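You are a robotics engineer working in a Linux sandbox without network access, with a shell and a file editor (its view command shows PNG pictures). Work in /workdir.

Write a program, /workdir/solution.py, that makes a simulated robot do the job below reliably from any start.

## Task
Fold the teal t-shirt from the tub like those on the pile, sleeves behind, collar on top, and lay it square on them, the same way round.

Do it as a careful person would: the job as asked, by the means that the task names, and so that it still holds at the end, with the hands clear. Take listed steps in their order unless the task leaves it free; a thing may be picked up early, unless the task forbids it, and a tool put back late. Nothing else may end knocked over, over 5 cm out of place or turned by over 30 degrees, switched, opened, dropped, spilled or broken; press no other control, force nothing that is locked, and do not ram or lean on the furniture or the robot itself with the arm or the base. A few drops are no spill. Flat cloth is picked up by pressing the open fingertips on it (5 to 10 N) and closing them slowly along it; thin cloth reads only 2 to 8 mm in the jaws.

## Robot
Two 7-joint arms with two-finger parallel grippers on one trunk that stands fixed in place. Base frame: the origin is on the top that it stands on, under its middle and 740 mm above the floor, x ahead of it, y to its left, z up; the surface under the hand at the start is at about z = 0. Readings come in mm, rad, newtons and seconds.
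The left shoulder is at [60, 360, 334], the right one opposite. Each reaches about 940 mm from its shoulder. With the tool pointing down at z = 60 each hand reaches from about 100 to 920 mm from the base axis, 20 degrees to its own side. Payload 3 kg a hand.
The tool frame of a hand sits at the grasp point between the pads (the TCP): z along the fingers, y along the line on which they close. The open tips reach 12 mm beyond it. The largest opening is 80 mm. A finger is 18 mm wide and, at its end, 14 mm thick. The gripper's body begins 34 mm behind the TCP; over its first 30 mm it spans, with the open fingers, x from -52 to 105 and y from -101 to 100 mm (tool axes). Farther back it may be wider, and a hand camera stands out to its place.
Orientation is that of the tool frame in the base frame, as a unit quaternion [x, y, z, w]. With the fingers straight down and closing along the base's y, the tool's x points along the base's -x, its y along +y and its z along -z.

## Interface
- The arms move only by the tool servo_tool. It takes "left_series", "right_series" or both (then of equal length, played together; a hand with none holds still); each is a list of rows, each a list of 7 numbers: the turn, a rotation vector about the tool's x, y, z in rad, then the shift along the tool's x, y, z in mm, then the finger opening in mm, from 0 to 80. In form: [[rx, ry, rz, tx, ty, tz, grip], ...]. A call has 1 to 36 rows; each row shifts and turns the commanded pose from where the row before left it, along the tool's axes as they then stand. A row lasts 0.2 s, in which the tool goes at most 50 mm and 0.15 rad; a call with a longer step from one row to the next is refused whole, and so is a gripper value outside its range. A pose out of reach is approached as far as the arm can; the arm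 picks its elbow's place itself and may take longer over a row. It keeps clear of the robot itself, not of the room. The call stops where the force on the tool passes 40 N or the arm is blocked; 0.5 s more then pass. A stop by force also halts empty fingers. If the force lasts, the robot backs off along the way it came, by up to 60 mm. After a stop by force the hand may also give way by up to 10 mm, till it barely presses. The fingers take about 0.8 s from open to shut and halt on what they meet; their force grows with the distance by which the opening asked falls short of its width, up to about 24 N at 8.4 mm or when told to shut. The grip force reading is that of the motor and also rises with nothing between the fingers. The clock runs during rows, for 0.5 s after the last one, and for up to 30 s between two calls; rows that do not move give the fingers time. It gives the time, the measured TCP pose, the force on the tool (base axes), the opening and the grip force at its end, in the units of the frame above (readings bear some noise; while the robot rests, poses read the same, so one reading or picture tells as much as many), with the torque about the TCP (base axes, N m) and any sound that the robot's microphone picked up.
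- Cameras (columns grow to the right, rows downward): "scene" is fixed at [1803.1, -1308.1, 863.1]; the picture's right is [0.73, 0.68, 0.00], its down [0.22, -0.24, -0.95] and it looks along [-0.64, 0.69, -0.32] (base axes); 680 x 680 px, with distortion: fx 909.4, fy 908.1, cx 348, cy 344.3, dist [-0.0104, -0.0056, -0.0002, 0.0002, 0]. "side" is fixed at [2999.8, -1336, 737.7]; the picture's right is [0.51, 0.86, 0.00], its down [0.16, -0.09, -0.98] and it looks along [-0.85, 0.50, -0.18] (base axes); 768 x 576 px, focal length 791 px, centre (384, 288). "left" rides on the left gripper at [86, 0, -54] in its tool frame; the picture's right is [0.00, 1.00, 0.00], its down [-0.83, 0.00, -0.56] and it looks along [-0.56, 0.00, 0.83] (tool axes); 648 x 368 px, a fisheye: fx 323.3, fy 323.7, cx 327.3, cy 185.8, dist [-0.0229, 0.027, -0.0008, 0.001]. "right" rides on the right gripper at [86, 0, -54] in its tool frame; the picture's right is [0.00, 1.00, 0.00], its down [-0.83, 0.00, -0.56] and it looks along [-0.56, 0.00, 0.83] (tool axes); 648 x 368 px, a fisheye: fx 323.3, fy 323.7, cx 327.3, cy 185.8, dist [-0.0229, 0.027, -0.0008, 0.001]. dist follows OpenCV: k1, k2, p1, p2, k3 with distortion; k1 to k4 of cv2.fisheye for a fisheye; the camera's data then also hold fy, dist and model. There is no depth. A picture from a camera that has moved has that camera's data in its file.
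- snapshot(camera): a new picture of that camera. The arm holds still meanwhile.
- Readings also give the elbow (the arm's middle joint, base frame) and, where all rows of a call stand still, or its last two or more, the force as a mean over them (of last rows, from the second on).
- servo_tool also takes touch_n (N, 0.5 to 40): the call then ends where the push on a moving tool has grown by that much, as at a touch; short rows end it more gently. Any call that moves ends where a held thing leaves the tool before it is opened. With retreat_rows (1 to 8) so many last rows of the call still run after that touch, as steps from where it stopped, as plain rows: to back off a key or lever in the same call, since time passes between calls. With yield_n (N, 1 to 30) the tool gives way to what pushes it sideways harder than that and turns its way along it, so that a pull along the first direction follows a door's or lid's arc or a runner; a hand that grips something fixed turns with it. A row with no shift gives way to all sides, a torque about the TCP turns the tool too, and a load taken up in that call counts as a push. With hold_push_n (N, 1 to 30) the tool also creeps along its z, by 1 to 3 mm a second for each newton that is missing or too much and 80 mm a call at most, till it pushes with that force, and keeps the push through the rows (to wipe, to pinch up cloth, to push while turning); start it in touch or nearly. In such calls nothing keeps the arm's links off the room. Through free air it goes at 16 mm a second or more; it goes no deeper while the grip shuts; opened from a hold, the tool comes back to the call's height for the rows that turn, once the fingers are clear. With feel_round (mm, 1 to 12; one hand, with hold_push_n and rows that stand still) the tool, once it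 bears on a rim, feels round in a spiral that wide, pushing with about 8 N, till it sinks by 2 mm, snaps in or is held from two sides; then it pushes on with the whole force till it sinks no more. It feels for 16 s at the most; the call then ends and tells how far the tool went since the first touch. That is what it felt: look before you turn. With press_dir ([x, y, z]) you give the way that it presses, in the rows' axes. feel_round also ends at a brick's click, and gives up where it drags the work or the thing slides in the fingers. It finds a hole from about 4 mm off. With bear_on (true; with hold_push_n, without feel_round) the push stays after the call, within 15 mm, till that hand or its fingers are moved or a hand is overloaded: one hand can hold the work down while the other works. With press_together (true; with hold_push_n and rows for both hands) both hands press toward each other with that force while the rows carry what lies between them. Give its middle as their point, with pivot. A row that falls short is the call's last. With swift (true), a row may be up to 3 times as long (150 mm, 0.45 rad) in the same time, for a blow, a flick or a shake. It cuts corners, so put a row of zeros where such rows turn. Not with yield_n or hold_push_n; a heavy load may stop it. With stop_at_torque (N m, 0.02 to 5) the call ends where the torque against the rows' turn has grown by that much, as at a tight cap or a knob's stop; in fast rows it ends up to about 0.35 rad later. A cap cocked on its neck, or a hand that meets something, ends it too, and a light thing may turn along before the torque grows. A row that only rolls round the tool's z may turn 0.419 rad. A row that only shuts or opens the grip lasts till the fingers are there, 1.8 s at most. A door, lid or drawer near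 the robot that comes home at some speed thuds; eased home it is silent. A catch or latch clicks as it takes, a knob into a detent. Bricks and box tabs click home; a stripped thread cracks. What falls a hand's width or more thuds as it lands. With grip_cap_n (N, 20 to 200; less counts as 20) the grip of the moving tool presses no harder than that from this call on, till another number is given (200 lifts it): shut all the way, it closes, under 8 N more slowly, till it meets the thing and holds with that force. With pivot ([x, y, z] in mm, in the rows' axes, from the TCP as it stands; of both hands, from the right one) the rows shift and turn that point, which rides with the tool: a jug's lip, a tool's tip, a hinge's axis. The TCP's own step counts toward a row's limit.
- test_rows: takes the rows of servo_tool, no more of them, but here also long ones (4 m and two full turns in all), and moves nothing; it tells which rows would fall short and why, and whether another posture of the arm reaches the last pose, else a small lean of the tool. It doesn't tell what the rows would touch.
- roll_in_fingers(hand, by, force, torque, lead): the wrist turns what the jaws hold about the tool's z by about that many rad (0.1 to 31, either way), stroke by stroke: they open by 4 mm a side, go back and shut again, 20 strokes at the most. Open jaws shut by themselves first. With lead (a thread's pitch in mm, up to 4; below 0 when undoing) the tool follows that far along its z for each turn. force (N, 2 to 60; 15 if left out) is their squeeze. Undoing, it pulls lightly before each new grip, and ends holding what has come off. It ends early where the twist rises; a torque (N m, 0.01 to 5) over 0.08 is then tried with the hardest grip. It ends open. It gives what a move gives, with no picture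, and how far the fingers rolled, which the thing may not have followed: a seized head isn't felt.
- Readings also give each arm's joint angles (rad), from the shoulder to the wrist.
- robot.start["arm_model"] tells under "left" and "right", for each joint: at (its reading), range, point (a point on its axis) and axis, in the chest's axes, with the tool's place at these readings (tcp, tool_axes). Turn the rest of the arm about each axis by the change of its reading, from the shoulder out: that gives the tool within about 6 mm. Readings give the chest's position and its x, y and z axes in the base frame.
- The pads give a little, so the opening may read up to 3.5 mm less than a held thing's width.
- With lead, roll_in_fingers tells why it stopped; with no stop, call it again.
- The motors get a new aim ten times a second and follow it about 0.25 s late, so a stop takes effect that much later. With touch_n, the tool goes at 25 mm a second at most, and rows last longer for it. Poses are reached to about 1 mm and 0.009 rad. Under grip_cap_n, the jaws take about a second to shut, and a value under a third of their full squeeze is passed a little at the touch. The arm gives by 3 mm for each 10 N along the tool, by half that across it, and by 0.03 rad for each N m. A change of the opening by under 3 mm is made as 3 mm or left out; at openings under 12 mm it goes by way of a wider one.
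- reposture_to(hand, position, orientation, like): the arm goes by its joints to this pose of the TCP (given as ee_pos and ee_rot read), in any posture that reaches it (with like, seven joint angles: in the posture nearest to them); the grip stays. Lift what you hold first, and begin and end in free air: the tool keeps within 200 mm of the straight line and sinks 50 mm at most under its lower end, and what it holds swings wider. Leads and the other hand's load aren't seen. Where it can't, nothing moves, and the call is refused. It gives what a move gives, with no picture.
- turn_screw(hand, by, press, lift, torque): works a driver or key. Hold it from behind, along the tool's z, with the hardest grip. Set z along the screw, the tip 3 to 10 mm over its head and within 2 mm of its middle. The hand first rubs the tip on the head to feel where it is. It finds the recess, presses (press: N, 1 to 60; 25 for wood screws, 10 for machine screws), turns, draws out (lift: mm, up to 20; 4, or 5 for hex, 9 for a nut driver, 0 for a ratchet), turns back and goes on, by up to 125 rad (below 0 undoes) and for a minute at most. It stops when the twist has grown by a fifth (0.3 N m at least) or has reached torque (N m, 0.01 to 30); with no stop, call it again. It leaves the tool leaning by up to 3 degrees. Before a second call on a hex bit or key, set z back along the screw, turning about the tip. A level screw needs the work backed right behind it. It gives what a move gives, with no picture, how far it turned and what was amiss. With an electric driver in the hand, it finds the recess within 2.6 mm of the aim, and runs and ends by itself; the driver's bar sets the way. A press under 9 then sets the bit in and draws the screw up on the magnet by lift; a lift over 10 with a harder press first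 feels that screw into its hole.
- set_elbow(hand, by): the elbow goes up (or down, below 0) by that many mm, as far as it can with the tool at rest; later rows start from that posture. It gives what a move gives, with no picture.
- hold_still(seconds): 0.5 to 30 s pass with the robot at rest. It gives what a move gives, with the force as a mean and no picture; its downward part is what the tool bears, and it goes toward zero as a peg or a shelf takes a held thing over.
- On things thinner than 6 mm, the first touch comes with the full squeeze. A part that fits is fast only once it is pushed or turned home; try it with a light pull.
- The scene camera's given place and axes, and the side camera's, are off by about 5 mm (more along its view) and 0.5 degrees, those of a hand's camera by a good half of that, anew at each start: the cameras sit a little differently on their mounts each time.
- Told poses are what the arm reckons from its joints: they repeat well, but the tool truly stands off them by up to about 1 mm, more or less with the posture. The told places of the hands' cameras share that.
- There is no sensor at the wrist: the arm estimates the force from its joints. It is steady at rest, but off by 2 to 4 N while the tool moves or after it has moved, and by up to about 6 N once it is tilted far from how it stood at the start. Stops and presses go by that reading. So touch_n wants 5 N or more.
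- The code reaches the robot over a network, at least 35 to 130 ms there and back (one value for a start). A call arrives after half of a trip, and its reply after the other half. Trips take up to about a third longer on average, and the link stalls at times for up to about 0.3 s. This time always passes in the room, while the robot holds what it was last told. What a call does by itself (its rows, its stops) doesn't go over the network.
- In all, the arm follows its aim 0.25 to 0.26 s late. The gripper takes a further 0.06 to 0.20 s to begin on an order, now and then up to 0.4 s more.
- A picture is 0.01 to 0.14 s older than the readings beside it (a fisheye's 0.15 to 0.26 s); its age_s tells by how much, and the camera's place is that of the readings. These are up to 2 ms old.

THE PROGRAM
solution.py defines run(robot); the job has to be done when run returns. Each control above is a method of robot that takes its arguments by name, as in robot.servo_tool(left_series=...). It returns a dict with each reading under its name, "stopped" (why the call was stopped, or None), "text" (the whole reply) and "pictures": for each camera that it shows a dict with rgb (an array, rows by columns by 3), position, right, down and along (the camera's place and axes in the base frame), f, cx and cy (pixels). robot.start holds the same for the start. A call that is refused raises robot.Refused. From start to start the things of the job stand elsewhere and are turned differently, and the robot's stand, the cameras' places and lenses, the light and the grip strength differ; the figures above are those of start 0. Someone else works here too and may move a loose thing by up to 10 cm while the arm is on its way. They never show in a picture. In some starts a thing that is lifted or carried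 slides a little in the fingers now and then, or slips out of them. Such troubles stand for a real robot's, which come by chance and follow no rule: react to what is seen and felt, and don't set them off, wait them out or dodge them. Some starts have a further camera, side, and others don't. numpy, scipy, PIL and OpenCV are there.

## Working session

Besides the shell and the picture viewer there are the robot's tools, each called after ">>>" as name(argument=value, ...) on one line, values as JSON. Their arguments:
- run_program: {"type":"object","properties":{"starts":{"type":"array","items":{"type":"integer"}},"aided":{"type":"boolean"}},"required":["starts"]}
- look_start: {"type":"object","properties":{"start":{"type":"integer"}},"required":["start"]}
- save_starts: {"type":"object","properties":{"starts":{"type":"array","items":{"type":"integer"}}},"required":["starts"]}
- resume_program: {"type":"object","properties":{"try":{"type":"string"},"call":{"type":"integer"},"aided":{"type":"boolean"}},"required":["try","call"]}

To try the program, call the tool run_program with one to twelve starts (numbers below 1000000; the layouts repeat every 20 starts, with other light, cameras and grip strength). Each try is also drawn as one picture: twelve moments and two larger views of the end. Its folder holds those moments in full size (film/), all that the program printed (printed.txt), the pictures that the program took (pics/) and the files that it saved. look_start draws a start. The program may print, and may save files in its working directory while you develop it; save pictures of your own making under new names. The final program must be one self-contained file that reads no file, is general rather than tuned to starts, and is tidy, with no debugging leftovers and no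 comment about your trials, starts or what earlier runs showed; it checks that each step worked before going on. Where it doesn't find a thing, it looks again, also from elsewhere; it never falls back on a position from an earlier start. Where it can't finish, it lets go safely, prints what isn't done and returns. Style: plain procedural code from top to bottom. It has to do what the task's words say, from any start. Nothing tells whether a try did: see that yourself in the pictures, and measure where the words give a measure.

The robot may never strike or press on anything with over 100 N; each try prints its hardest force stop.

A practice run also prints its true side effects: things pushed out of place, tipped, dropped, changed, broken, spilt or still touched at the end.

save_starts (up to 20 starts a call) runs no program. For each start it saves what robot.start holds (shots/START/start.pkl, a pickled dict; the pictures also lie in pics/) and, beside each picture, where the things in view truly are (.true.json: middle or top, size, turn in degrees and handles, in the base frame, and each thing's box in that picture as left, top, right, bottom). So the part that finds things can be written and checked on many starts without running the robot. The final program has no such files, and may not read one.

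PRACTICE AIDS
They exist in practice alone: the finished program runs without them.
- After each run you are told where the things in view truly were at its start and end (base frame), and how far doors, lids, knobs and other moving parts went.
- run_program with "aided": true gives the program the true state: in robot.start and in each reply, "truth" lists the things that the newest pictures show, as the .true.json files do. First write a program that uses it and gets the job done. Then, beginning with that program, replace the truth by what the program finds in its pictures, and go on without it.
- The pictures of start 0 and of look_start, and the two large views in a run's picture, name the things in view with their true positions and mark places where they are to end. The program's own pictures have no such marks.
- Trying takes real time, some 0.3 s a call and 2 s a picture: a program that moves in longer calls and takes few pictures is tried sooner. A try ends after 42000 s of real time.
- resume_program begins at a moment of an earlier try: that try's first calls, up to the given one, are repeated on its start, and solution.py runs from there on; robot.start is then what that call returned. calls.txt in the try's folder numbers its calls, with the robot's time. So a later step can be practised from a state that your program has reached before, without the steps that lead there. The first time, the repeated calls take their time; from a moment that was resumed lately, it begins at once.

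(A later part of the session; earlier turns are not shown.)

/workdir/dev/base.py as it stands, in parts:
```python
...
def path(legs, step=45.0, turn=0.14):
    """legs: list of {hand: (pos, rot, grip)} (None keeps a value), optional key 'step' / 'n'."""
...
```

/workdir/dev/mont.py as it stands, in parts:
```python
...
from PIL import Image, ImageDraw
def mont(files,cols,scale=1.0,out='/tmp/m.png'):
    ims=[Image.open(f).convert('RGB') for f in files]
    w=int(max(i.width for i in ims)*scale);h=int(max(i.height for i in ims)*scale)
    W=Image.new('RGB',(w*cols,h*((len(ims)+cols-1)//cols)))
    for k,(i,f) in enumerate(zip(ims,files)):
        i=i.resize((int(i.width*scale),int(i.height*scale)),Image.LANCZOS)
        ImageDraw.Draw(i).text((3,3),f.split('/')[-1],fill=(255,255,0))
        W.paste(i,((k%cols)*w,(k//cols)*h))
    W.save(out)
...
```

```bash
cd /workdir && cat > dev/lib.py <<'E'
import numpy as np
import cv2
from scipy import ndimage
from scipy.spatial.transform import Rotation as Rot

HANDS = ("left", "right")
SIDE = {"left": 1, "right": -1}
SHOULDER = {"left": np.array([60.0, 360, 334]), "right": np.array([60.0, -360, 334])}
DOWN = Rot.from_quat([0, 1, 0, 0])
UP = np.array([0.0, 0, 1])
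CAMERA_AT = np.array([86.0, 0, -54])
CAMERA_TILT = 34.3
# Points on the gripper's body and camera, in tool axes.
BODY = np.array([[x, y, -34.0] for x in (-52, 0, 45) for y in (-100, -50, 0, 50, 100)]
                + [[x, y, z] for x, z in ((75, -34.0), (105, -34.0), (105, -64.0)) for y in (-30, 0, 30)])
WRIST_NEAR, WRIST_FAR = 255, 692
RES = 2.0
GRID_X, GRID_Y = np.arange(80, 860, RES), np.arange(-760, 860, RES)
GRID = np.stack(np.meshgrid(GRID_X, GRID_Y, indexing="ij"), -1)

S = {"boxes": []}


class Trouble(Exception):
    """A step did not work."""


# ---------------------------------------------------------------- geometry

def unit(v):
    return np.asarray(v, float) / (np.linalg.norm(v) + 1e-9)


def across(v):
    """The direction a quarter turn to the left of v."""
    return np.array([-v[1], v[0]])


def heading(v):
    return np.degrees(np.arctan2(v[1], v[0]))


def orientation(yaw, pitch=0.0, roll=0.0):
    """Fingers down with the camera at heading yaw + 180; pitch leans about the closing line, roll across it."""
    return Rot.from_euler("ZYX", np.stack(np.broadcast_arrays(yaw, pitch, roll), -1), degrees=True) * DOWN


def strain(hand, pos, rots):
    """How far each orientation is from being easy to reach and clear of the table and the things on it (mm)."""
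    m = rots.as_matrix().reshape(-1, 3, 3)
    axis = m[:, :, 2]
    to_shoulder = SHOULDER[hand] - (pos - 207 * axis)
    along = (to_shoulder * axis).sum(1)
    wrist = np.hypot(along, np.linalg.norm(to_shoulder - along[:, None] * axis, axis=1) - 88)
    cost = np.maximum(WRIST_NEAR - wrist, 0) + np.maximum(wrist - WRIST_FAR, 0) * 2
    points = pos + np.einsum("nij,kj->nki", m, BODY)
    cost += 3 * np.maximum(16 - points[..., 2], 0).max(1)
    for low, high, top in S["boxes"]:
        depth = np.minimum((points[..., :2] - low).min(-1), (high - points[..., :2]).min(-1))
        cost += 3 * np.maximum(np.minimum(depth + 15, top + 10 - points[..., 2]), 0).max(1)
    return cost


def lean(hand, pos, yaw, level=False):
    """The least leaning orientation that suits this place, and its strain; level keeps both fingertips equally high."""
    steps = np.arange(-40, 41, 4.0)
    pitch, roll = (a.ravel() for a in np.meshgrid(steps, [0.0] if level else steps))
    rots = orientation(yaw, pitch, roll)
    cost = strain(hand, np.asarray(pos, float), rots) + 0.01 * (pitch ** 2 + roll ** 2)
    best = int(np.argmin(cost))
    return rots[best], cost[best]


def wrist_turn(hand, pos, yaw):
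    """How far the wrist is turned from the middle of its range (degrees; the range is 164 either way)."""
    return abs(yaw - heading(np.asarray(pos[:2]) - SHOULDER[hand][:2]) + 45 * SIDE[hand])


# ---------------------------------------------------------------- moving

def note(reply):
    S["reply"] = reply
    for hand in HANDS:
        S[hand] = (np.array(reply[hand + "_ee_pos"], float), Rot.from_quat(reply[hand + "_ee_rot"]))
    return reply


def send(tracks, **options):
    """Plays lists of (position, orientation, opening); tells whether the hands got to their ends."""
    rows = {}
    for hand, track in tracks.items():
        pos, rot = S[hand]
        rows[hand] = []
        for to_pos, to_rot, grip in track:
            turn, shift = (rot.inv() * to_rot).as_rotvec(), rot.inv().apply(to_pos - pos)
            rows[hand].append([*map(float, turn), *map(float, shift), float(grip)])
            pos, rot = to_pos, to_rot
        S["grip"][hand] = track[-1][2]
    for i in range(0, len(track), 36):
        reply = note(S["robot"].servo_tool(**{h + "_series": r[i:i + 36] for h, r in rows.items()}, **options))
        short = any("out of reach" in key for key in reply)
        log("move", len(track), options, "SHORT" if short else "", reply["stopped"] or "")
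        if reply["stopped"] or short:
            return False
    return True


def go(*legs, step=47.0, **options):
    """Each leg maps hands to (position, yaw or orientation, opening), None keeping a value; "step" limits a row's length."""
    hands = [h for h in HANDS if any(h in leg for leg in legs)]
    turn = 0.42 if options.get("swift") else 0.14
    now = {h: (*S[h], S["grip"][h]) for h in hands}
    tracks = {h: [] for h in hands}
    for leg in legs:
        goal, count = {}, leg.get("rows", 1)
        for h in hands:
            pos, aim, grip = (*leg.get(h, ()), None, None, None)[:3]
            rot = now[h][1] if pos is None and aim is None else aim
            pos = now[h][0] if pos is None else np.array(pos, float)
            if not isinstance(rot, Rot):
                S["yaw"][h] = S["yaw"][h] if aim is None else aim
                rot = lean(h, pos, S["yaw"][h])[0]
            goal[h] = (pos, rot, now[h][2] if grip is None else grip)
            count = max(count, np.linalg.norm(pos - now[h][0]) / leg.get("step", step), (now[h][1].inv() * rot).magnitude() / turn)
        count = int(np.ceil(count))
        for h in hands:
            (pos, rot, _), (to_pos, to_rot, grip) = now[h], goal[h]
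            swing = (rot.inv() * to_rot).as_rotvec()
            tracks[h] += [(pos + (to_pos - pos) * k / count, rot * Rot.from_rotvec(swing * k / count), grip) for k in range(1, count + 1)]
        now = goal
    return send(tracks, **options)


# ---------------------------------------------------------------- seeing

def project(pic, points):
    d = points - np.asarray(pic["position"], float)
    x, y, z = (d @ np.asarray(pic[k], float) for k in ("right", "down", "along"))
    k = pic["dist"]
    r = np.hypot(x, y) + 1e-9
    a = np.arctan2(r, z)
    s = a * (1 + k[0] * a ** 2 + k[1] * a ** 4 + k[2] * a ** 6 + k[3] * a ** 8) / r
    return np.stack([pic["cx"] + pic["f"] * x * s, pic["cy"] + pic["fy"] * y * s], -1).astype(np.float32)


def top_view(pic, z):
    """The picture as a map of the level z on GRID, and where the map is valid."""
    uv = project(pic, np.dstack([GRID, np.full(GRID.shape[:2], z)]))
    clear = np.full(pic["rgb"].shape[:2], 255, np.uint8)
    clear[255:, :235] = clear[255:, 420:] = 0
    view = cv2.remap(pic["rgb"], uv[..., 0], uv[..., 1], cv2.INTER_LINEAR)
    return view, cv2.remap(clear, uv[..., 0], uv[..., 1], cv2.INTER_NEAREST) > 0


def teal(view):
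    r, g, b = np.moveaxis(cv2.GaussianBlur(view.astype(np.float32), (0, 0), 0.8), -1, 0)
    return ((g - r) / (r + g + b + 15) > 0.05) & (b < 1.3 * g)


def blobs(mask, least=3000):
    """The mask's filled patches of at least that many mm², largest first."""
    mask = ndimage.binary_opening(ndimage.binary_fill_holes(ndimage.binary_closing(mask, iterations=2)))
    labels, count = ndimage.label(mask)
    areas = ndimage.sum_labels(mask, labels, range(1, count + 1)) * RES ** 2
    return [labels == i + 1 for i in np.argsort(-areas) if areas[i] > least]


def camera_pose(hand, eye):
    rot = orientation(-180 * SIDE[hand], CAMERA_TILT - 10)
    return np.asarray(eye, float) - rot.apply(CAMERA_AT), rot


def snapshot(hand):
    reply = note(S["robot"].snapshot(camera=hand))
    log_truth(reply)
    return reply["pictures"][hand]
E
cat > dev/dbg.py <<'E'


import time, os
T0 = time.time()
LOG = open("log.txt", "w")


def log(*a):
    r = S["reply"]
    st = " | ".join("%s %d,%d,%d F%d,%d,%d w%.1f f%.0f q3=%.1f" % (h[0], *r[h + "_ee_pos"], *r[h + "_contact_force"], r[h + "_grip_width"], r[h + "_finger_force"], r[h + "_joint angles"][2]) for h in HANDS)
    S["calls"] = S.get("calls", 0) + (a[0] in ("move", "snap"))
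    print("#%d t=%.1f r=%d" % (S["calls"], r["time_s"], time.time() - T0), *a, "|", st, file=LOG, flush=True)


def say(*a):
    print("   ", *[np.round(x, 1).tolist() if isinstance(x, np.ndarray) else x for x in a], file=LOG, flush=True)


def log_truth(reply):
    log("snap")
    for t in reply.get("truth", []):
        if t["name"] == "teal t-shirt":
            S["truth"] = t
            say("truth", {k: t[k] for k in t if k not in ("name", "box", "corners")})


def variant():
    for i in range(100):
        try:
            os.mkdir("/workdir/dev/lock/%d" % i)
            return i
        except FileExistsError:
            pass
E
cat > dev/e6.py <<'E'


def travel(spots, grip=44):
    """Both hands rise, then go over to (position, yaw or orientation)."""
    rise = {h: ([*S[h][0][:2], max(S[h][0][2], 130)],) for h in spots}
    return go(rise, {h: (*spot, grip) for h, spot in spots.items()})


def look():
    x, y = S["centre"]
    hand, other = ("left", "right") if y > -40 else ("right", "left")
    S["yaw"][hand] = -180 * SIDE[hand]
    rise = {h: ([*S[h][0][:2], max(S[h][0][2], 130)],) for h in HANDS}
    yaw_now = heading(-S[hand][1].apply([1, 0, 0]))
    mid = {} if abs(yaw_now) > 45 else {hand: (S[hand][0] + [0, 0, 100], -90 * SIDE[hand])}
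    S["yaw"][hand] = yaw_now if abs(yaw_now) < 170 else -180 * SIDE[hand]
    go(rise, mid, {hand: (*camera_pose(hand, [x + 40, y, 700]), 80), other: ([380, 480 * SIDE[other], 420], -90 * SIDE[other], 80)})
    S["yaw"][hand] = -180 * SIDE[hand]
    view, valid = top_view(snapshot(hand), 4.0)
    low, high, _ = S["boxes"][0]
    free = ~((GRID > low - 8) & (GRID < high + 12)).all(-1) & (GRID[..., 0] < S["edge"] + 15)
    return GRID[blobs(teal(view) & valid & free)[0]]


def pinch(spots, fast, thick=4):
    rots = {h: lean(h, [*xy, 15], yaw, level=True)[0] for h, (xy, yaw) in spots.items()}
    say("pinch", *[x for h, (xy, yaw) in spots.items() for x in (h, np.array(xy), round(yaw), "lean", round(np.degrees(np.arccos(-rots[h].apply(UP)[2]))))])
    go({h: ([*xy, 130], yaw, 44) for h, (xy, yaw) in spots.items()}, {h: ([*xy, 45], rots[h]) for h, (xy, yaw) in spots.items()},
       {h: ([*xy, 14 + thick], rots[h]) for h, (xy, yaw) in spots.items()} | {"rows": 2})
    grips = [44, 44, 44, 0] if fast else [44, 44, 44, 34, 24, 14, 0]
    send({h: [(*S[h], g) for g in grips] for h in spots}, hold_push_n=7, grip_cap_n=60 if fast else 200)


def pair(x, y, z, half, step=47):
    return {h: ([x, y + SIDE[h] * half, z], -90 * SIDE[h]) for h in HANDS} | {"step": step}


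def stretch(x, y, z, half, most):
    go({h: (S[h][0] + [0, 0, 60],) for h in HANDS}, pair(x, y, z, half))
    go(pair(x, y, z, most, step=5), touch_n=5)
    return (S["left"][0][1] - S["right"][0][1]) / 2 - 4


PROFILES = {
    "A": ([150, 70, 43, 183, 310, 268, 181, 132, 66, 0], [440, 470, 479, 438, 402, 416, 334, 197, 124, 50]),
    "B": ([150, 209, 241, 96, 30, 111, 247, 300, 244, 169, 108, 54, 0], [440, 454, 439, 435, 404, 464, 414, 410, 403, 280, 148, 99, 50]),
    "O": ([120, 240, 380, 440, 420, 340, 240, 190, 140, 90, 45, 0], [460, 460, 480, 440, 320, 200, 80, 60, 50, 50, 50, 50]),
    "S": ([0, 90, 170, 170, 40, 10, 10, 140, 270, 330, 290, 190, 90, 45, 0], [440, 440, 440, 440, 440, 440, 440, 450, 470, 420, 300, 170, 80, 60, 50]),
}


def lay(xe, y, half, L, way, kind, zend=45):
    """way: +1 lays moving away from the robot, -1 moving toward it."""
    if kind == "static":
        ok = go(pair(xe - way * (L + 20), y, L + 30, half), pair(xe - way * 60, y, zend + 20, half, 40), pair(xe, y, zend, half, 30))
    else:
        s, z = PROFILES[kind]
        z = [zend + (v - 50) * (L + 30 - zend) / 390 for v in z]
        ok = go(*[pair(xe - way * a, y, b, half, 149) for a, b in zip(s[:1], z[:1])], step=47) and \
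            go(*[pair(xe - way * a, y, b, half, 149) for a, b in zip(s[1:], z[1:])], swift=True)
    if not ok:
        go(pair(xe, y, zend, half))
    go({h: (None, None, 44) for h in HANDS})


def run(robot):
    S.update(robot=robot, grip=dict(left=80, right=80), yaw=dict(left=0.0, right=0.0))
    note(robot.start)
    v = variant()
    cuff_lay, hem_lay, sh_lay = ["static", "O"][v % 2], ["static", "A", "B", "S"][(v // 2) % 4], ["static", "O", "S"][v % 3]
    fast, wide = v % 4 < 2, [115, 150][(v // 3) % 2]
    print("VARIANT", v, cuff_lay, hem_lay, sh_lay, fast, wide)
    T = robot.start["truth"]
    pile = np.array([t for t in T if t["name"].startswith("folded")][0]["centre"][:2])
    tub = np.array([t for t in T if "tub" in t["name"]][0]["centre"][:2])
    S["boxes"] = [(pile - [115, 95], pile + [115, 95], 42), (tub - [150, 115], tub + [150, 115], 70)]
    S["edge"] = pile[0] + 200
    xc, yc = S["centre"] = np.array([pile[0] - 45, pile[1] + 350])
    P = look()
    hull = cv2.convexHull(P.astype(np.float32))[:, 0]
    D = np.linalg.norm(hull[:, None] - hull, axis=-1)
    a, b = sorted(hull[list(np.unravel_index(D.argmax(), D.shape))], key=lambda p: p[0])
    say("ends", a, b)
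    a, b = (np.array(c[:2]) for c in S["truth"]["own_corners"][2:])
    d = unit(b - a)
    go({"left": ([480, max(yc + 330, 300), 330], -90)})
    pinch({"right": (a + 3 * d, heading(d) + 70)}, fast)
    go({"right": (S["right"][0] + [0, 0, 40],)}, {"right": ([*(a + [-50, -140]), 80], 90), "left": ([b[0] - 30, b[1] + 60, 250], -90)})
    snapshot("left")
    b = np.array(S["truth"]["own_corners"][3][:2])
    pinch({"left": (b - 8 * d, -90)}, fast)
    half = stretch(xc + 20, yc - 10, 390, 175, 260)
    go(*[pair(xc + 20 + dx, yc - 10, 390, half, 140) for dx in (80, 80, -50, -80, -80, 50, 80, 80, -50, -80, -80)], swift=True)
    lay(S["edge"] - 410, yc - 10, half, 330, -1, cuff_lay, zend=65)
    P = look()
    tail = P[P[:, 0] > P[:, 0].max() - 130]
    hem = {h: tail[np.argmax(tail @ [1, 0.7 * SIDE[h]])] for h in HANDS}
    e = unit(hem["left"] - hem["right"])
    say("hem", hem["left"], hem["right"])
    pinch({h: (hem[h] - 14 * SIDE[h] * e + 10 * across(e), heading(e) - 90 - 90 * SIDE[h]) for h in HANDS}, fast)
    half = stretch(xc + 40, yc, 470, 115, 175)
    snapshot("scene")
    lay(S["edge"] - 35, yc, half, 410, 1, hem_lay)
    P = look()
    sh = {}
    for h in HANDS:
        band = P[abs(P[:, 1] - yc - wide * SIDE[h]) < 10]
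        sh[h] = np.array([band[:, 0].min() + 10, yc + wide * SIDE[h]])
    pinch({h: (sh[h], -90 * SIDE[h]) for h in HANDS}, fast)
    half = stretch(xc + 20, yc, 460, wide - 25, wide + 30)
    snapshot("scene")
    lay(S["edge"] - 430, yc, half, 400, -1, sh_lay)
    look()
E
cat dev/lib.py dev/dbg.py dev/e6.py > solution.py
cat > dev/mock.py <<'E'
"""Kinematic stand-in for the robot: catches crashes, over-long rows and reach trouble before a slow run. Hand pictures are drawn from a flat map."""
import pickle,json,sys,os,numpy as np,importlib.util,cv2
from scipy.spatial.transform import Rotation as Rot
class Refused(Exception): pass
SH={'left':np.array([60,360,334.]),'right':np.array([60,-360,334.])}
class Mock:
    Refused=Refused
    def __init__(s,n):
        s.start=pickle.load(open(f'/workdir/shots/{n}/start.pkl','rb'))
        s.start['truth']=json.load(open(f'/workdir/shots/{n}/pics/000_scene.true.json'))['things']
        s.st={k:v for k,v in s.start.items() if k!='pictures'}; s.polys=lambda s:[]; s.gap=1e9; s.warn=set()
    def servo_tool(s,left_series=None,right_series=None,swift=False,**kw):
        k=3 if swift else 1
        if left_series and right_series: assert len(left_series)==len(right_series)
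        tr={}
        for h,rows in (('left',left_series),('right',right_series)):
            p=np.array(s.st[h+'_ee_pos'],float); r=Rot.from_quat(s.st[h+'_ee_rot']); tr[h]=[(p,r)]
            if not rows: continue
            assert 1<=len(rows)<=36
            json.dumps(rows); tr[h]=[]
            for w in rows:
                assert np.linalg.norm(w[3:6])<=50*k and np.linalg.norm(w[:3])<=0.15*k and 0<=w[6]<=80,w
                p=p+r.apply(w[3:6]); r=r*Rot.from_rotvec(w[:3]); tr[h].append((p,r))
                z=r.apply([0,0,1]); t=SH[h]-(p-207*z); al=t@z; d=np.hypot(al,np.linalg.norm(t-al*z)-88)
                if not 222<d<712: s.warn.add('t=%.0f %s wrist %d'%(s.st['time_s'],h,round(d,-1)))
                x=r.apply([-1,0,0]); az=np.degrees(np.arctan2(*(p-SH[h])[1::-1])); sg=1 if h=='left' else -1
                q=(np.degrees(np.arctan2(x[1],x[0]))-az+45*sg+180)%360-180
                if abs(q)>155: s.warn.add('t=%.0f %s q7'%(s.st['time_s'],h))
            s.st[h+'_ee_pos']=p.round(1).tolist(); s.st[h+'_ee_rot']=r.as_quat().tolist(); s.st[h+'_grip_width']=max(rows[-1][6],2.5)
        B=np.array([[x,y,z] for x,y in ((-52,-100),(-52,100),(-52,0),(45,100),(45,-100),(105,0)) for z in (-34,-64)]+[[0,0,0]]+[[x,y,z] for x,y in ((50,0),(-50,0),(0,50),(0,-50)) for z in (-130,-200,-280)],float)
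        for i in range(max(map(len,tr.values()))):
            a,b=(tr[h][min(i,len(tr[h])-1)] for h in SH)
            g=np.linalg.norm((a[0]+a[1].apply(B))[:,None]-(b[0]+b[1].apply(B)),axis=-1).min()
            if g<45 and min(a[0][2],b[0][2])>-1: s.warn.add('t=%.0f hands %d'%(s.st['time_s'],round(g,-1)))
        s.st['time_s']+=0.5+0.2*len(left_series or right_series)
        return dict(s.st,pictures={})
    def test_rows(s,**kw): return dict(s.st,**{'every row is in reach':''})
    def snapshot(s,camera):
        pic=dict(s.start['pictures'][camera])
        if camera in SH:
            p=np.array(s.st[camera+'_ee_pos']); r=Rot.from_quat(s.st[camera+'_ee_rot'])
            pic.update(position=p+r.apply([86,0,-54]),right=r.apply([0,1,0]),down=r.apply([-.826,0,-.564]),along=r.apply([-.564,0,.826]))
            im=np.full((368,648,3),(190,140,90),np.uint8)
            for poly,z,col in s.polys(s):
                poly=np.array(poly,float); poly=np.concatenate([np.linspace(a,b,12) for a,b in zip(poly,np.roll(poly,-1,0))])
                cv2.fillPoly(im,[s.mod.project(pic,np.c_[poly,np.full(len(poly),z)]).round().astype(np.int32)],col)
            pic['rgb']=im
        return dict(s.st,pictures={camera:pic})
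def load():
    os.chdir('/tmp'); sp=importlib.util.spec_from_file_location('sol','/workdir/solution.py'); m=importlib.util.module_from_spec(sp); sp.loader.exec_module(m); return m
if __name__=='__main__':
    for n in sys.argv[1:]:
        m=load(); r=Mock(int(n)); r.mod=m
        px,py=[t for t in r.start['truth'] if t['name'].startswith('folded')][0]['centre'][:2]
        def polys(s):
            half=[(0,165),(250,165),(240,200),(320,240),(385,165),(410,48),(395,0)]
            return [([(px+160-u,py+350+v) for u,v in half+[(u,-v) for u,v in half[::-1]]],4,(40,110,100))]
        r.polys=polys
        m.run(r); print(n,'t=%.0f'%r.st['time_s'],sorted(r.warn))
E
rm -rf dev/lock; mkdir -m 777 dev/lock; python3 dev/mock.py 0 1 7 9 2 3 5 6 11 12 14 16; rm -rf dev/lock; mkdir -m 777 dev/lock
```

```text
VARIANT 0 static static static True 115
0 t=77 []
VARIANT 1 O static O True 115Traceback (most recent call last):
  File "/workdir/dev/mock.py", line 59, in <module>
    m.run(r); print(n,'t=%.0f'%r.st['time_s'],sorted(r.warn))
    ~~~~~^^^
  File "/workdir/solution.py", line 321, in run
    lay(S["edge"] - 430, yc, half, 400, -1, sh_lay)
    ~~~^^^^^^^^^^^^^^^^^^^^^^^^^^^^^^^^^^^^^^^^^^^^
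  File "/workdir/solution.py", line 268, in lay
    ok = go(*[pair(xe - way * a, y, b, half, 149) for a, b in zip(s[:1], z[:1])], step=47) and \
         ~~^^^^^^^^^^^^^^^^^^^^^^^^^^^^^^^^^^^^^^^^^^^^^^^^^^^^^^^^^^^^^^^^^^^^^^^^^^^^^^^
  File "/workdir/solution.py", line 131, in go
    return send(tracks, **options)
  File "/workdir/solution.py", line 100, in send
    reply = note(S["robot"].servo_tool(**{h + "_series": r[i:i + 36] for h, r in rows.items()}, **options))
                 ~~~~~~~~~~~~~~~~~~~~~^^^^^^^^^^^^^^^^^^^^^^^^^^^^^^^^^^^^^^^^^^^^^^^^^^^^^^^^^^^^^^^^^^^^
  File "/workdir/dev/mock.py", line 22, in servo_tool
    assert np.linalg.norm(w[3:6])<=50*k and np.linalg.norm(w[:3])<=0.15*k and 0<=w[6]<=80,w
           ^^^^^^^^^^^^^^^^^^^^^^^^^^^^^^^^^^^^^^^^^^^^^^^^^^^^^^^^^^^^^^^^^^^^^^^^^^^^^^
AssertionError: [1.634205748519734e-33, -1.6342057485197336e-33, 0.0, -3.9999999999999813, -85.0, 10.256410256410277, 0.0]
```

```bash
cd /workdir && sed -i 's/ok = go(\*\[pair(xe - way \* a, y, b, half, 149) for a, b in zip(s\[:1\], z\[:1\])\], step=47)/ok = go(pair(xe - way * s[0], y, z[0], half))/' dev/e6.py && sed -i 's/\[120, 240, 380, 440, 420, 340, 240, 190, 140, 90, 45, 0\], \[460, 460, 480, 440, 320, 200, 80, 60, 50, 50, 50, 50\]/[60, 180, 320, 380, 360, 290, 210, 160, 110, 55, 0], [460, 460, 480, 440, 320, 200, 90, 60, 50, 50, 50]/' dev/e6.py
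cat > dev/mk.sh <<'E'
#!/bin/bash
# mk.sh eN [mock starts]
cd /workdir; e=$1; shift
cat dev/lib.py dev/dbg.py dev/$e.py > solution.py
rm -rf dev/lock; mkdir -m 777 dev/lock
[ $# -gt 0 ] && python3 dev/mock.py "$@" 2>&1 | tail -40
rm -rf dev/lock; mkdir -m 777 dev/lock
E
chmod +x dev/mk.sh; dev/mk.sh e6 0 1 7 9 2 3 5 6 11 12 14 16; grep pinch /tmp/log.txt
```

```text
VARIANT 0 static static static True 115
0 t=77 []
VARIANT 1 O static O True 115
1 t=74 []
VARIANT 2 static A S False 115
7 t=76 []
VARIANT 3 O A static False 150
9 t=75 []
VARIANT 4 static B O True 150
2 t=78 ['t=34 right wrist 220', 't=58 left wrist 190', 't=58 left wrist 200', 't=58 left wrist 220', 't=62 left wrist 200', 't=64 left wrist 200', 't=64 left wrist 210']
VARIANT 5 O B S True 150
3 t=75 ['t=30 left wrist 220', 't=54 right wrist 210', 't=54 right wrist 220']
VARIANT 6 static S static False 115
5 t=82 ['t=30 left wrist 200', 't=30 left wrist 210', 't=30 left wrist 220', 't=34 left wrist 200', 't=35 left wrist 220', 't=60 hands 20', 't=60 hands 40', 't=60 left wrist 210', 't=60 left wrist 220', 't=64 hands 20', 't=64 left wrist 220', 't=66 hands 30', 't=66 left wrist 220', 't=78 right wrist 210', 't=78 right wrist 220']
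VARIANT 7 O S O False 115
6 t=75 []
VARIANT 8 static static S True 115
11 t=76 ['t=56 hands 20', 't=56 hands 40', 't=56 left wrist 210', 't=56 left wrist 220', 't=60 hands 20', 't=61 hands 40', 't=72 left wrist 210', 't=72 left wrist 220']
VARIANT 9 O static static True 150
12 t=78 []
VARIANT 10 static A O False 150
14 t=77 ['t=57 right wrist 220', 't=73 right wrist 220']
VARIANT 11 O A S False 150
16 t=82 ['t=31 left wrist 190', 't=31 left wrist 200', 't=31 left wrist 220', 't=35 right wrist 210', 't=57 left wrist 120', 't=57 left wrist 130', 't=57 left wrist 140', 't=57 left wrist 150', 't=57 left wrist 160', 't=57 left wrist 180', 't=57 left wrist 200', 't=57 left wrist 220', 't=57 right wrist 210', 't=57 right wrist 220', 't=63 left wrist 140', 't=64 left wrist 150', 't=64 left wrist 160', 't=64 left wrist 180', 't=64 left wrist 190', 't=64 left wrist 210', 't=64 left wrist 220', 't=72 left wrist 160', 't=72 left wrist 200', 't=76 left wrist 160', 't=77 left wrist 160', 't=77 left wrist 170', 't=77 left wrist 180', 't=77 left wrist 190', 't=77 left wrist 200', 't=77 left wrist 210', 't=77 right wrist 200', 't=77 right wrist 210', 't=77 right wrist 220']
    pinch right [334.4, 234.8] 106 lean 0
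    pinch left [490.5, 348.3] -90 lean 20
    pinch left [532.0, 324.0] -90 lean 0 right [532.0, 28.0] 90 lean 4
    pinch left [164.0, 325.0] -90 lean 32 right [162.0, 25.0] 90 lean 0
```

>>> run_program(starts=[0,1,7,9,10,13,15,18,20,12,6,14], aided=true)

```text
start 0: the program crashed; ended at 7 s after 2 calls; force stops 0; side effects: none; picture: runs/007_start0/film.png
truly, at the start (base frame, mm): teal t-shirt middle [587.0, 171.0, 31.0], its own corners (two of the hem, then the upper outer ends) [[577.0, 204.0, 8.0], [569.0, 178.0, 1.0], [499.0, 116.0, 1.0], [688.0, 195.0, 2.0]], the middle of its top edge [603.0, 127.0, 2.0], 21% lying open; white washing tub middle [533.0, 404.0, 35.0], turned 89.0 degrees; folded teal t-shirt middle [534.0, -325.0, 31.0], turned 91.0 degrees; folded teal t-shirt middle [535.0, -328.0, 10.0], turned 89.0 degrees
truly, at the end (base frame, mm): teal t-shirt middle [587.0, 171.0, 31.0], its own corners (two of the hem, then the upper outer ends) [[577.0, 204.0, 8.0], [569.0, 178.0, 1.0], [499.0, 116.0, 1.0], [688.0, 195.0, 2.0]], the middle of its top edge [603.0, 127.0, 2.0], 21% lying open; folded teal t-shirt middle [534.0, -325.0, 31.0], turned 91.0 degrees
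VARIANT 8 static static S True 115
Traceback (most recent call last):
  File "solution.py", line 288, in run
    P = look()
  File "solution.py", line 228, in look
    view, valid = top_view(snapshot(hand), 4.0)
                           ~~~~~~~~^^^^^^
  File "solution.py", line 174, in snapshot
    reply = note(S["robot"].snapshot(camera=hand))
  File "solution.py", line 84, in note
    S[hand] = (np.array(reply[hand + "_ee_pos"], float), Rot.from_quat(reply[hand + "_ee_rot"]))
                        ~~~~~^^^^^^^^^^^^^^^^^^
KeyError: 'left_ee_pos'

start 1: the program crashed; ended at 7 s after 2 calls; force stops 0; side effects: none; picture: runs/007_start1/film.png
truly, at the start (base frame, mm): teal t-shirt middle [571.0, 138.0, 31.0], its own corners (two of the hem, then the upper outer ends) [[573.0, 172.0, 8.0], [557.0, 150.0, 1.0], [470.0, 115.0, 1.0], [674.0, 126.0, 2.0]], the middle of its top edge [571.0, 90.0, 2.0], 21% lying open; folded teal t-shirt middle [534.0, -325.0, 31.0], turned 91.0 degrees; white washing tub middle [539.0, 431.0, 35.0], turned 92.0 degrees; folded teal t-shirt middle [535.0, -328.0, 10.0], turned 89.0 degrees
truly, at the end (base frame, mm): teal t-shirt middle [571.0, 138.0, 31.0], its own corners (two of the hem, then the upper outer ends) [[573.0, 172.0, 8.0], [557.0, 150.0, 1.0], [470.0, 115.0, 1.0], [674.0, 126.0, 2.0]], the middle of its top edge [571.0, 90.0, 2.0], 21% lying open; folded teal t-shirt middle [534.0, -325.0, 31.0], turned 91.0 degrees
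VARIANT 11 O A S False 150
Traceback (most recent call last):
  File "solution.py", line 288, in run
    P = look()
  File "solution.py", line 228, in look
    view, valid = top_view(snapshot(hand), 4.0)
                           ~~~~~~~~^^^^^^
  File "solution.py", line 174, in snapshot
    reply = note(S["robot"].snapshot(camera=hand))
  File "solution.py", line 84, in note
    S[hand] = (np.array(reply[hand + "_ee_pos"], float), Rot.from_quat(reply[hand + "_ee_rot"]))
                        ~~~~~^^^^^^^^^^^^^^^^^^
KeyError: 'left_ee_pos'

start 7: the program crashed; ended at 7 s after 2 calls; force stops 0; side effects: none; picture: runs/007_start7/film.png
truly, at the start (base frame, mm): teal t-shirt middle [498.0, 132.0, 31.0], its own corners (two of the hem, then the upper outer ends) [[491.0, 166.0, 8.0], [481.0, 141.0, 1.0], [405.0, 86.0, 1.0], [601.0, 146.0, 2.0]], the middle of its top edge [510.0, 86.0, 2.0], 21% lying open; white washing tub middle [547.0, 417.0, 35.0], turned 90.0 degrees; folded teal t-shirt middle [534.0, -325.0, 31.0], turned 91.0 degrees; folded teal t-shirt middle [535.0, -328.0, 10.0], turned 89.0 degrees; cutlery caddy middle [530.0, 470.0, -145.0], turned 90.0 degrees; teaspoon cup middle [420.0, 470.0, -142.0], turned 90.0 degrees
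truly, at the end (base frame, mm): teal t-shirt middle [498.0, 132.0, 31.0], its own corners (two of the hem, then the upper outer ends) [[491.0, 166.0, 8.0], [481.0, 141.0, 1.0], [405.0, 86.0, 1.0], [601.0, 146.0, 2.0]], the middle of its top edge [510.0, 86.0, 2.0], 21% lying open; folded teal t-shirt middle [534.0, -325.0, 31.0], turned 91.0 degrees
VARIANT 4 static B O True 150
Traceback (most recent call last):
  File "solution.py", line 288, in run
    P = look()
  File "solution.py", line 228, in look
    view, valid = top_view(snapshot(hand), 4.0)
                           ~~~~~~~~^^^^^^
  File "solution.py", line 174, in snapshot
    reply = note(S["robot"].snapshot(camera=hand))
  File "solution.py", line 84, in note
    S[hand] = (np.array(reply[hand + "_ee_pos"], float), Rot.from_quat(reply[hand + "_ee_rot"]))
                        ~~~~~^^^^^^^^^^^^^^^^^^
KeyError: 'left_ee_pos'

start 9: the program crashed; ended at 7 s after 2 calls; force stops 0; side effects: none; picture: runs/007_start9/film.png
truly, at the start (base frame, mm): teal t-shirt middle [506.0, 125.0, 31.0], its own corners (two of the hem, then the upper outer ends) [[491.0, 156.0, 8.0], [487.0, 129.0, 1.0], [427.0, 57.0, 1.0], [602.0, 163.0, 2.0]], the middle of its top edge [528.0, 83.0, 2.0], 22% lying open; folded teal t-shirt middle [534.0, -325.0, 31.0], turned 91.0 degrees; folded teal t-shirt middle [535.0, -328.0, 10.0], turned 89.0 degrees; white washing tub middle [554.0, 403.0, 35.0], turned 89.0 degrees
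truly, at the end (base frame, mm): teal t-shirt middle [506.0, 125.0, 31.0], its own corners (two of the hem, then the upper outer ends) [[491.0, 156.0, 8.0], [487.0, 129.0, 1.0], [427.0, 57.0, 1.0], [602.0, 163.0, 2.0]], the middle of its top edge [528.0, 83.0, 2.0], 22% lying open; folded teal t-shirt middle [534.0, -325.0, 31.0], turned 91.0 degrees
VARIANT 9 O static static True 150
Traceback (most recent call last):
  File "solution.py", line 288, in run
    P = look()
  File "solution.py", line 228, in look
    view, valid = top_view(snapshot(hand), 4.0)
                           ~~~~~~~~^^^^^^
  File "solution.py", line 174, in snapshot
    reply = note(S["robot"].snapshot(camera=hand))
  File "solution.py", line 84, in note
    S[hand] = (np.array(reply[hand + "_ee_pos"], float), Rot.from_quat(reply[hand + "_ee_rot"]))
                        ~~~~~^^^^^^^^^^^^^^^^^^
KeyError: 'left_ee_pos'

start 10: the program crashed; ended at 7 s after 2 calls; force stops 0; side effects: none; picture: runs/007_start10/film.png
truly, at the start (base frame, mm): teal t-shirt middle [512.0, 125.0, 30.0], its own corners (two of the hem, then the upper outer ends) [[507.0, 159.0, 8.0], [496.0, 135.0, 1.0], [417.0, 83.0, 1.0], [616.0, 134.0, 2.0]], the middle of its top edge [522.0, 79.0, 2.0], 22% lying open; white washing tub middle [540.0, 410.0, 35.0], turned 90.0 degrees; folded teal t-shirt middle [534.0, -325.0, 31.0], turned 91.0 degrees; folded teal t-shirt middle [535.0, -328.0, 10.0], turned 89.0 degrees; cutlery caddy middle [530.0, 470.0, -145.0], turned 90.0 degrees; teaspoon cup middle [420.0, 470.0, -142.0], turned 90.0 degrees
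truly, at the end (base frame, mm): teal t-shirt middle [512.0, 125.0, 30.0], its own corners (two of the hem, then the upper outer ends) [[507.0, 159.0, 8.0], [496.0, 135.0, 1.0], [417.0, 83.0, 1.0], [616.0, 134.0, 2.0]], the middle of its top edge [522.0, 79.0, 2.0], 22% lying open; folded teal t-shirt middle [534.0, -325.0, 31.0], turned 91.0 degrees
VARIANT 10 static A O False 150
Traceback (most recent call last):
  File "solution.py", line 288, in run
    P = look()
  File "solution.py", line 228, in look
    view, valid = top_view(snapshot(hand), 4.0)
                           ~~~~~~~~^^^^^^
  File "solution.py", line 174, in snapshot
    reply = note(S["robot"].snapshot(camera=hand))
  File "solution.py", line 84, in note
    S[hand] = (np.array(reply[hand + "_ee_pos"], float), Rot.from_quat(reply[hand + "_ee_rot"]))
                        ~~~~~^^^^^^^^^^^^^^^^^^
KeyError: 'left_ee_pos'

start 13: the program crashed; ended at 6 s after 2 calls; force stops 0; side effects: none; picture: runs/007_start13/film.png
truly, at the start (base frame, mm): teal t-shirt middle [493.0, 148.0, 31.0], its own corners (two of the hem, then the upper outer ends) [[489.0, 182.0, 8.0], [477.0, 158.0, 1.0], [397.0, 109.0, 1.0], [597.0, 155.0, 2.0]], the middle of its top edge [502.0, 102.0, 2.0], 21% lying open; white washing tub middle [533.0, 410.0, 35.0], turned 90.0 degrees; folded teal t-shirt middle [534.0, -325.0, 31.0], turned 91.0 degrees; folded teal t-shirt middle [535.0, -328.0, 10.0], turned 89.0 degrees
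truly, at the end (base frame, mm): teal t-shirt middle [493.0, 148.0, 31.0], its own corners (two of the hem, then the upper outer ends) [[489.0, 182.0, 8.0], [477.0, 158.0, 1.0], [397.0, 109.0, 1.0], [597.0, 155.0, 2.0]], the middle of its top edge [502.0, 102.0, 2.0], 21% lying open; folded teal t-shirt middle [534.0, -325.0, 31.0], turned 91.0 degrees
VARIANT 1 O static O True 115
Traceback (most recent call last):
  File "solution.py", line 288, in run
    P = look()
  File "solution.py", line 228, in look
    view, valid = top_view(snapshot(hand), 4.0)
                           ~~~~~~~~^^^^^^
  File "solution.py", line 174, in snapshot
    reply = note(S["robot"].snapshot(camera=hand))
  File "solution.py", line 84, in note
    S[hand] = (np.array(reply[hand + "_ee_pos"], float), Rot.from_quat(reply[hand + "_ee_rot"]))
                        ~~~~~^^^^^^^^^^^^^^^^^^
KeyError: 'left_ee_pos'

start 15: the program crashed; ended at 6 s after 2 calls; force stops 0; side effects: none; picture: runs/007_start15/film.png
truly, at the start (base frame, mm): teal t-shirt middle [554.0, 156.0, 31.0], its own corners (two of the hem, then the upper outer ends) [[549.0, 190.0, 8.0], [538.0, 166.0, 1.0], [459.0, 115.0, 1.0], [658.0, 165.0, 2.0]], the middle of its top edge [564.0, 110.0, 2.0], 22% lying open; white washing tub middle [540.0, 410.0, 35.0], turned 90.0 degrees; folded teal t-shirt middle [534.0, -325.0, 31.0], turned 91.0 degrees; folded teal t-shirt middle [535.0, -328.0, 10.0], turned 89.0 degrees; cutlery caddy middle [530.0, 470.0, -145.0], turned 90.0 degrees
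truly, at the end (base frame, mm): teal t-shirt middle [554.0, 156.0, 31.0], its own corners (two of the hem, then the upper outer ends) [[549.0, 190.0, 8.0], [538.0, 166.0, 1.0], [459.0, 115.0, 1.0], [658.0, 165.0, 2.0]], the middle of its top edge [564.0, 110.0, 2.0], 22% lying open; folded teal t-shirt middle [534.0, -325.0, 31.0], turned 91.0 degrees
VARIANT 5 O B S True 150
Traceback (most recent call last):
  File "solution.py", line 288, in run
    P = look()
  File "solution.py", line 228, in look
    view, valid = top_view(snapshot(hand), 4.0)
                           ~~~~~~~~^^^^^^
  File "solution.py", line 174, in snapshot
    reply = note(S["robot"].snapshot(camera=hand))
  File "solution.py", line 84, in note
    S[hand] = (np.array(reply[hand + "_ee_pos"], float), Rot.from_quat(reply[hand + "_ee_rot"]))
                        ~~~~~^^^^^^^^^^^^^^^^^^
KeyError: 'left_ee_pos'

start 18: the program crashed; ended at 6 s after 2 calls; force stops 0; side effects: none; picture: runs/007_start18/film.png
truly, at the start (base frame, mm): teal t-shirt middle [483.0, 135.0, 31.0], its own corners (two of the hem, then the upper outer ends) [[481.0, 169.0, 8.0], [468.0, 146.0, 1.0], [385.0, 102.0, 1.0], [587.0, 133.0, 2.0]], the middle of its top edge [488.0, 87.0, 2.0], 21% lying open; white washing tub middle [543.0, 407.0, 35.0], turned 89.0 degrees; folded teal t-shirt middle [534.0, -325.0, 31.0], turned 91.0 degrees; folded teal t-shirt middle [535.0, -328.0, 10.0], turned 89.0 degrees; teaspoon cup middle [420.0, 470.0, -142.0], turned 90.0 degrees; cutlery caddy middle [530.0, 470.0, -145.0], turned 90.0 degrees; caddy handle middle [420.0, 200.0, -146.0], turned 90.0 degrees
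truly, at the end (base frame, mm): teal t-shirt middle [483.0, 135.0, 31.0], its own corners (two of the hem, then the upper outer ends) [[481.0, 169.0, 8.0], [468.0, 146.0, 1.0], [385.0, 102.0, 1.0], [587.0, 133.0, 2.0]], the middle of its top edge [488.0, 87.0, 2.0], 21% lying open; folded teal t-shirt middle [534.0, -325.0, 31.0], turned 91.0 degrees
VARIANT 6 static S static False 115
Traceback (most recent call last):
  File "solution.py", line 288, in run
    P = look()
  File "solution.py", line 228, in look
    view, valid = top_view(snapshot(hand), 4.0)
                           ~~~~~~~~^^^^^^
  File "solution.py", line 174, in snapshot
    reply = note(S["robot"].snapshot(camera=hand))
  File "solution.py", line 84, in note
    S[hand] = (np.array(reply[hand + "_ee_pos"], float), Rot.from_quat(reply[hand + "_ee_rot"]))
                        ~~~~~^^^^^^^^^^^^^^^^^^
KeyError: 'left_ee_pos'

start 20: the program crashed; ended at 7 s after 2 calls; force stops 0; side effects: none; picture: runs/007_start20/film.png
truly, at the start (base frame, mm): teal t-shirt middle [587.0, 171.0, 31.0], its own corners (two of the hem, then the upper outer ends) [[577.0, 204.0, 8.0], [569.0, 178.0, 1.0], [499.0, 116.0, 1.0], [688.0, 195.0, 2.0]], the middle of its top edge [603.0, 127.0, 2.0], 21% lying open; white washing tub middle [533.0, 404.0, 35.0], turned 89.0 degrees; folded teal t-shirt middle [534.0, -325.0, 31.0], turned 91.0 degrees; folded teal t-shirt middle [535.0, -328.0, 10.0], turned 89.0 degrees; cutlery caddy middle [530.0, 470.0, -145.0], turned 90.0 degrees
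truly, at the end (base frame, mm): teal t-shirt middle [587.0, 171.0, 31.0], its own corners (two of the hem, then the upper outer ends) [[577.0, 204.0, 8.0], [569.0, 178.0, 1.0], [499.0, 116.0, 1.0], [688.0, 195.0, 2.0]], the middle of its top edge [603.0, 127.0, 2.0], 21% lying open; folded teal t-shirt middle [534.0, -325.0, 31.0], turned 91.0 degrees
VARIANT 0 static static static True 115
Traceback (most recent call last):
  File "solution.py", line 288, in run
    P = look()
  File "solution.py", line 228, in look
    view, valid = top_view(snapshot(hand), 4.0)
                           ~~~~~~~~^^^^^^
  File "solution.py", line 174, in snapshot
    reply = note(S["robot"].snapshot(camera=hand))
  File "solution.py", line 84, in note
    S[hand] = (np.array(reply[hand + "_ee_pos"], float), Rot.from_quat(reply[hand + "_ee_rot"]))
                        ~~~~~^^^^^^^^^^^^^^^^^^
KeyError: 'left_ee_pos'

start 12: the program crashed; ended at 6 s after 2 calls; force stops 0; side effects: none; picture: runs/007_start12/film.png
truly, at the start (base frame, mm): teal t-shirt middle [493.0, 238.0, 31.0], its own corners (two of the hem, then the upper outer ends) [[472.0, 265.0, 8.0], [474.0, 238.0, 1.0], [428.0, 156.0, 1.0], [580.0, 293.0, 2.0]], the middle of its top edge [523.0, 201.0, 2.0], 22% lying open; folded teal t-shirt middle [534.0, -225.0, 31.0], turned 91.0 degrees; white washing tub middle [552.0, 503.0, 35.0], turned 89.0 degrees; folded teal t-shirt middle [535.0, -228.0, 10.0], turned 89.0 degrees
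truly, at the end (base frame, mm): teal t-shirt middle [493.0, 238.0, 31.0], its own corners (two of the hem, then the upper outer ends) [[472.0, 265.0, 8.0], [474.0, 238.0, 1.0], [428.0, 156.0, 1.0], [580.0, 293.0, 2.0]], the middle of its top edge [523.0, 201.0, 2.0], 22% lying open
VARIANT 2 static A S False 115
Traceback (most recent call last):
  File "solution.py", line 288, in run
    P = look()
  File "solution.py", line 228, in look
    view, valid = top_view(snapshot(hand), 4.0)
                           ~~~~~~~~^^^^^^
  File "solution.py", line 174, in snapshot
    reply = note(S["robot"].snapshot(camera=hand))
  File "solution.py", line 84, in note
    S[hand] = (np.array(reply[hand + "_ee_pos"], float), Rot.from_quat(reply[hand + "_ee_rot"]))
                        ~~~~~^^^^^^^^^^^^^^^^^^
KeyError: 'left_ee_pos'

start 6: the program crashed; ended at 6 s after 2 calls; force stops 0; side effects: none; picture: runs/007_start6/film.png
truly, at the start (base frame, mm): teal t-shirt middle [566.0, 47.0, 31.0], its own corners (two of the hem, then the upper outer ends) [[544.0, 73.0, 8.0], [547.0, 46.0, 1.0], [506.0, -38.0, 1.0], [650.0, 107.0, 2.0]], the middle of its top edge [598.0, 11.0, 2.0], 21% lying open; white washing tub middle [529.0, 312.0, 35.0], turned 90.0 degrees; folded teal t-shirt middle [527.0, -419.0, 31.0], turned 91.0 degrees; folded teal t-shirt middle [528.0, -423.0, 10.0], turned 89.0 degrees
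truly, at the end (base frame, mm): teal t-shirt middle [566.0, 47.0, 31.0], its own corners (two of the hem, then the upper outer ends) [[544.0, 73.0, 8.0], [547.0, 46.0, 1.0], [506.0, -38.0, 1.0], [650.0, 107.0, 2.0]], the middle of its top edge [598.0, 11.0, 2.0], 21% lying open
VARIANT 7 O S O False 115
Traceback (most recent call last):
  File "solution.py", line 288, in run
    P = look()
  File "solution.py", line 228, in look
    view, valid = top_view(snapshot(hand), 4.0)
                           ~~~~~~~~^^^^^^
  File "solution.py", line 174, in snapshot
    reply = note(S["robot"].snapshot(camera=hand))
  File "solution.py", line 84, in note
    S[hand] = (np.array(reply[hand + "_ee_pos"], float), Rot.from_quat(reply[hand + "_ee_rot"]))
                        ~~~~~^^^^^^^^^^^^^^^^^^
KeyError: 'left_ee_pos'

start 14: the program crashed; ended at 6 s after 2 calls; force stops 0; side effects: none; picture: runs/007_start14/film.png
truly, at the start (base frame, mm): teal t-shirt middle [463.0, 200.0, 31.0], its own corners (two of the hem, then the upper outer ends) [[454.0, 233.0, 8.0], [446.0, 207.0, 1.0], [375.0, 146.0, 1.0], [565.0, 223.0, 2.0]], the middle of its top edge [479.0, 155.0, 2.0], 21% lying open; white washing tub middle [498.0, 463.0, 35.0], turned 90.0 degrees; folded teal t-shirt middle [484.0, -275.0, 31.0], turned 91.0 degrees
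truly, at the end (base frame, mm): teal t-shirt middle [463.0, 200.0, 31.0], its own corners (two of the hem, then the upper outer ends) [[454.0, 233.0, 8.0], [446.0, 207.0, 1.0], [375.0, 146.0, 1.0], [565.0, 223.0, 2.0]], the middle of its top edge [479.0, 155.0, 2.0], 21% lying open
VARIANT 3 O A static False 150
Traceback (most recent call last):
  File "solution.py", line 288, in run
    P = look()
  File "solution.py", line 228, in look
    view, valid = top_view(snapshot(hand), 4.0)
                           ~~~~~~~~^^^^^^
  File "solution.py", line 174, in snapshot
    reply = note(S["robot"].snapshot(camera=hand))
  File "solution.py", line 84, in note
    S[hand] = (np.array(reply[hand + "_ee_pos"], float), Rot.from_quat(reply[hand + "_ee_rot"]))
                        ~~~~~^^^^^^^^^^^^^^^^^^
KeyError: 'left_ee_pos'
```

```bash
cd /workdir && sed -i 's/reply = note(S\["robot"\].snapshot(camera=hand))/reply = S["robot"].snapshot(camera=hand)/' dev/lib.py && sed -i "s/return dict(s.st,pictures={camera:pic})/return dict(time_s=s.st['time_s'],truth=s.st['truth'],pictures={camera:pic})/" dev/mock.py
sed -i 's/^def run(robot):/def main(robot):/' dev/e6.py
cat >> dev/dbg.py <<'E'


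def run(robot):
    try:
        main(robot)
    except Exception:
        import traceback
        traceback.print_exc(file=LOG)
        LOG.flush()
        print("EXC", traceback.format_exc()[-250:])
E
cat > dev/tools.py <<'E'
import json,glob,sys,os
import numpy as np, cv2
from PIL import Image
sys.path.insert(0,'/workdir/dev')
from lib import *
def load(f):
    p=json.load(open(f[:-4]+'.json'))
    p['rgb']=np.array(Image.open(f).convert('RGB'))
    return p
def ortho(pic,x0=0,x1=800,y0=-500,y1=500,z=0.0,res=1.0):
    X,Y=np.meshgrid(np.arange(x0,x1,res),np.arange(y0,y1,res),indexing='ij')
    uv=project(pic,np.stack([X,Y,np.full_like(X,z,dtype=float)],-1))
    return cv2.remap(pic['rgb'],uv[...,0],uv[...,1],cv2.INTER_LINEAR)
def grid(ims,cols,out='/tmp/m.png',labels=None):
    h=max(i.shape[0] for i in ims);w=max(i.shape[1] for i in ims)
    W=np.zeros((h*((len(ims)+cols-1)//cols),w*cols,3),np.uint8)
    for k,i in enumerate(ims):
        i=np.ascontiguousarray(i)
        if labels: cv2.putText(i,str(labels[k]),(3,12),0,0.42,(255,255,0),1,cv2.LINE_AA)
        W[(k//cols)*h:(k//cols)*h+i.shape[0],(k%cols)*w:(k%cols)*w+i.shape[1]]=i
    Image.fromarray(W).save(out)
def outline(im,m,col=(255,0,255)):
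    im=im.copy(); im[m&~ndimage.binary_erosion(m)]=col; return im
def looks(d,zmin=450):
    out=[]
    for f in sorted(glob.glob(d+'/pics/*.png')):
        if f.endswith(('left.png','right.png')) and '/000_' not in f and json.load(open(f[:-4]+'.json'))['position'][2]>zmin: out.append(f)
    return out
E
cat > /tmp/v.py <<'E'
import sys; sys.path.insert(0,'/workdir/dev')
from tools import *
ims=[];lab=[]
for s in (0,7,6,14,12,18):
    d=f'runs/007_start{s}'
    v,ok=top_view(load(looks(d)[0]),4.)
    v[~ok]//=2
    for b in blobs(teal(v)&ok): v=outline(v,b)
    ims.append(v);lab.append(s)
grid(ims,2,'/tmp/m.png',lab)
E
python3 /tmp/v.py; cat runs/007_start6/log.txt; dev/mk.sh e6 0 1
```

```text
#1 t=5.7 r=20 move 25 {}   | l 379,480,420 F2,-2,-1 w80.0 f0 q3=-0.4 | r 465,-69,614 F2,0,0 w80.0 f0 q3=0.2
VARIANT 0 static static static True 115
0 t=77 []
VARIANT 1 O static O True 115
1 t=74 []
```

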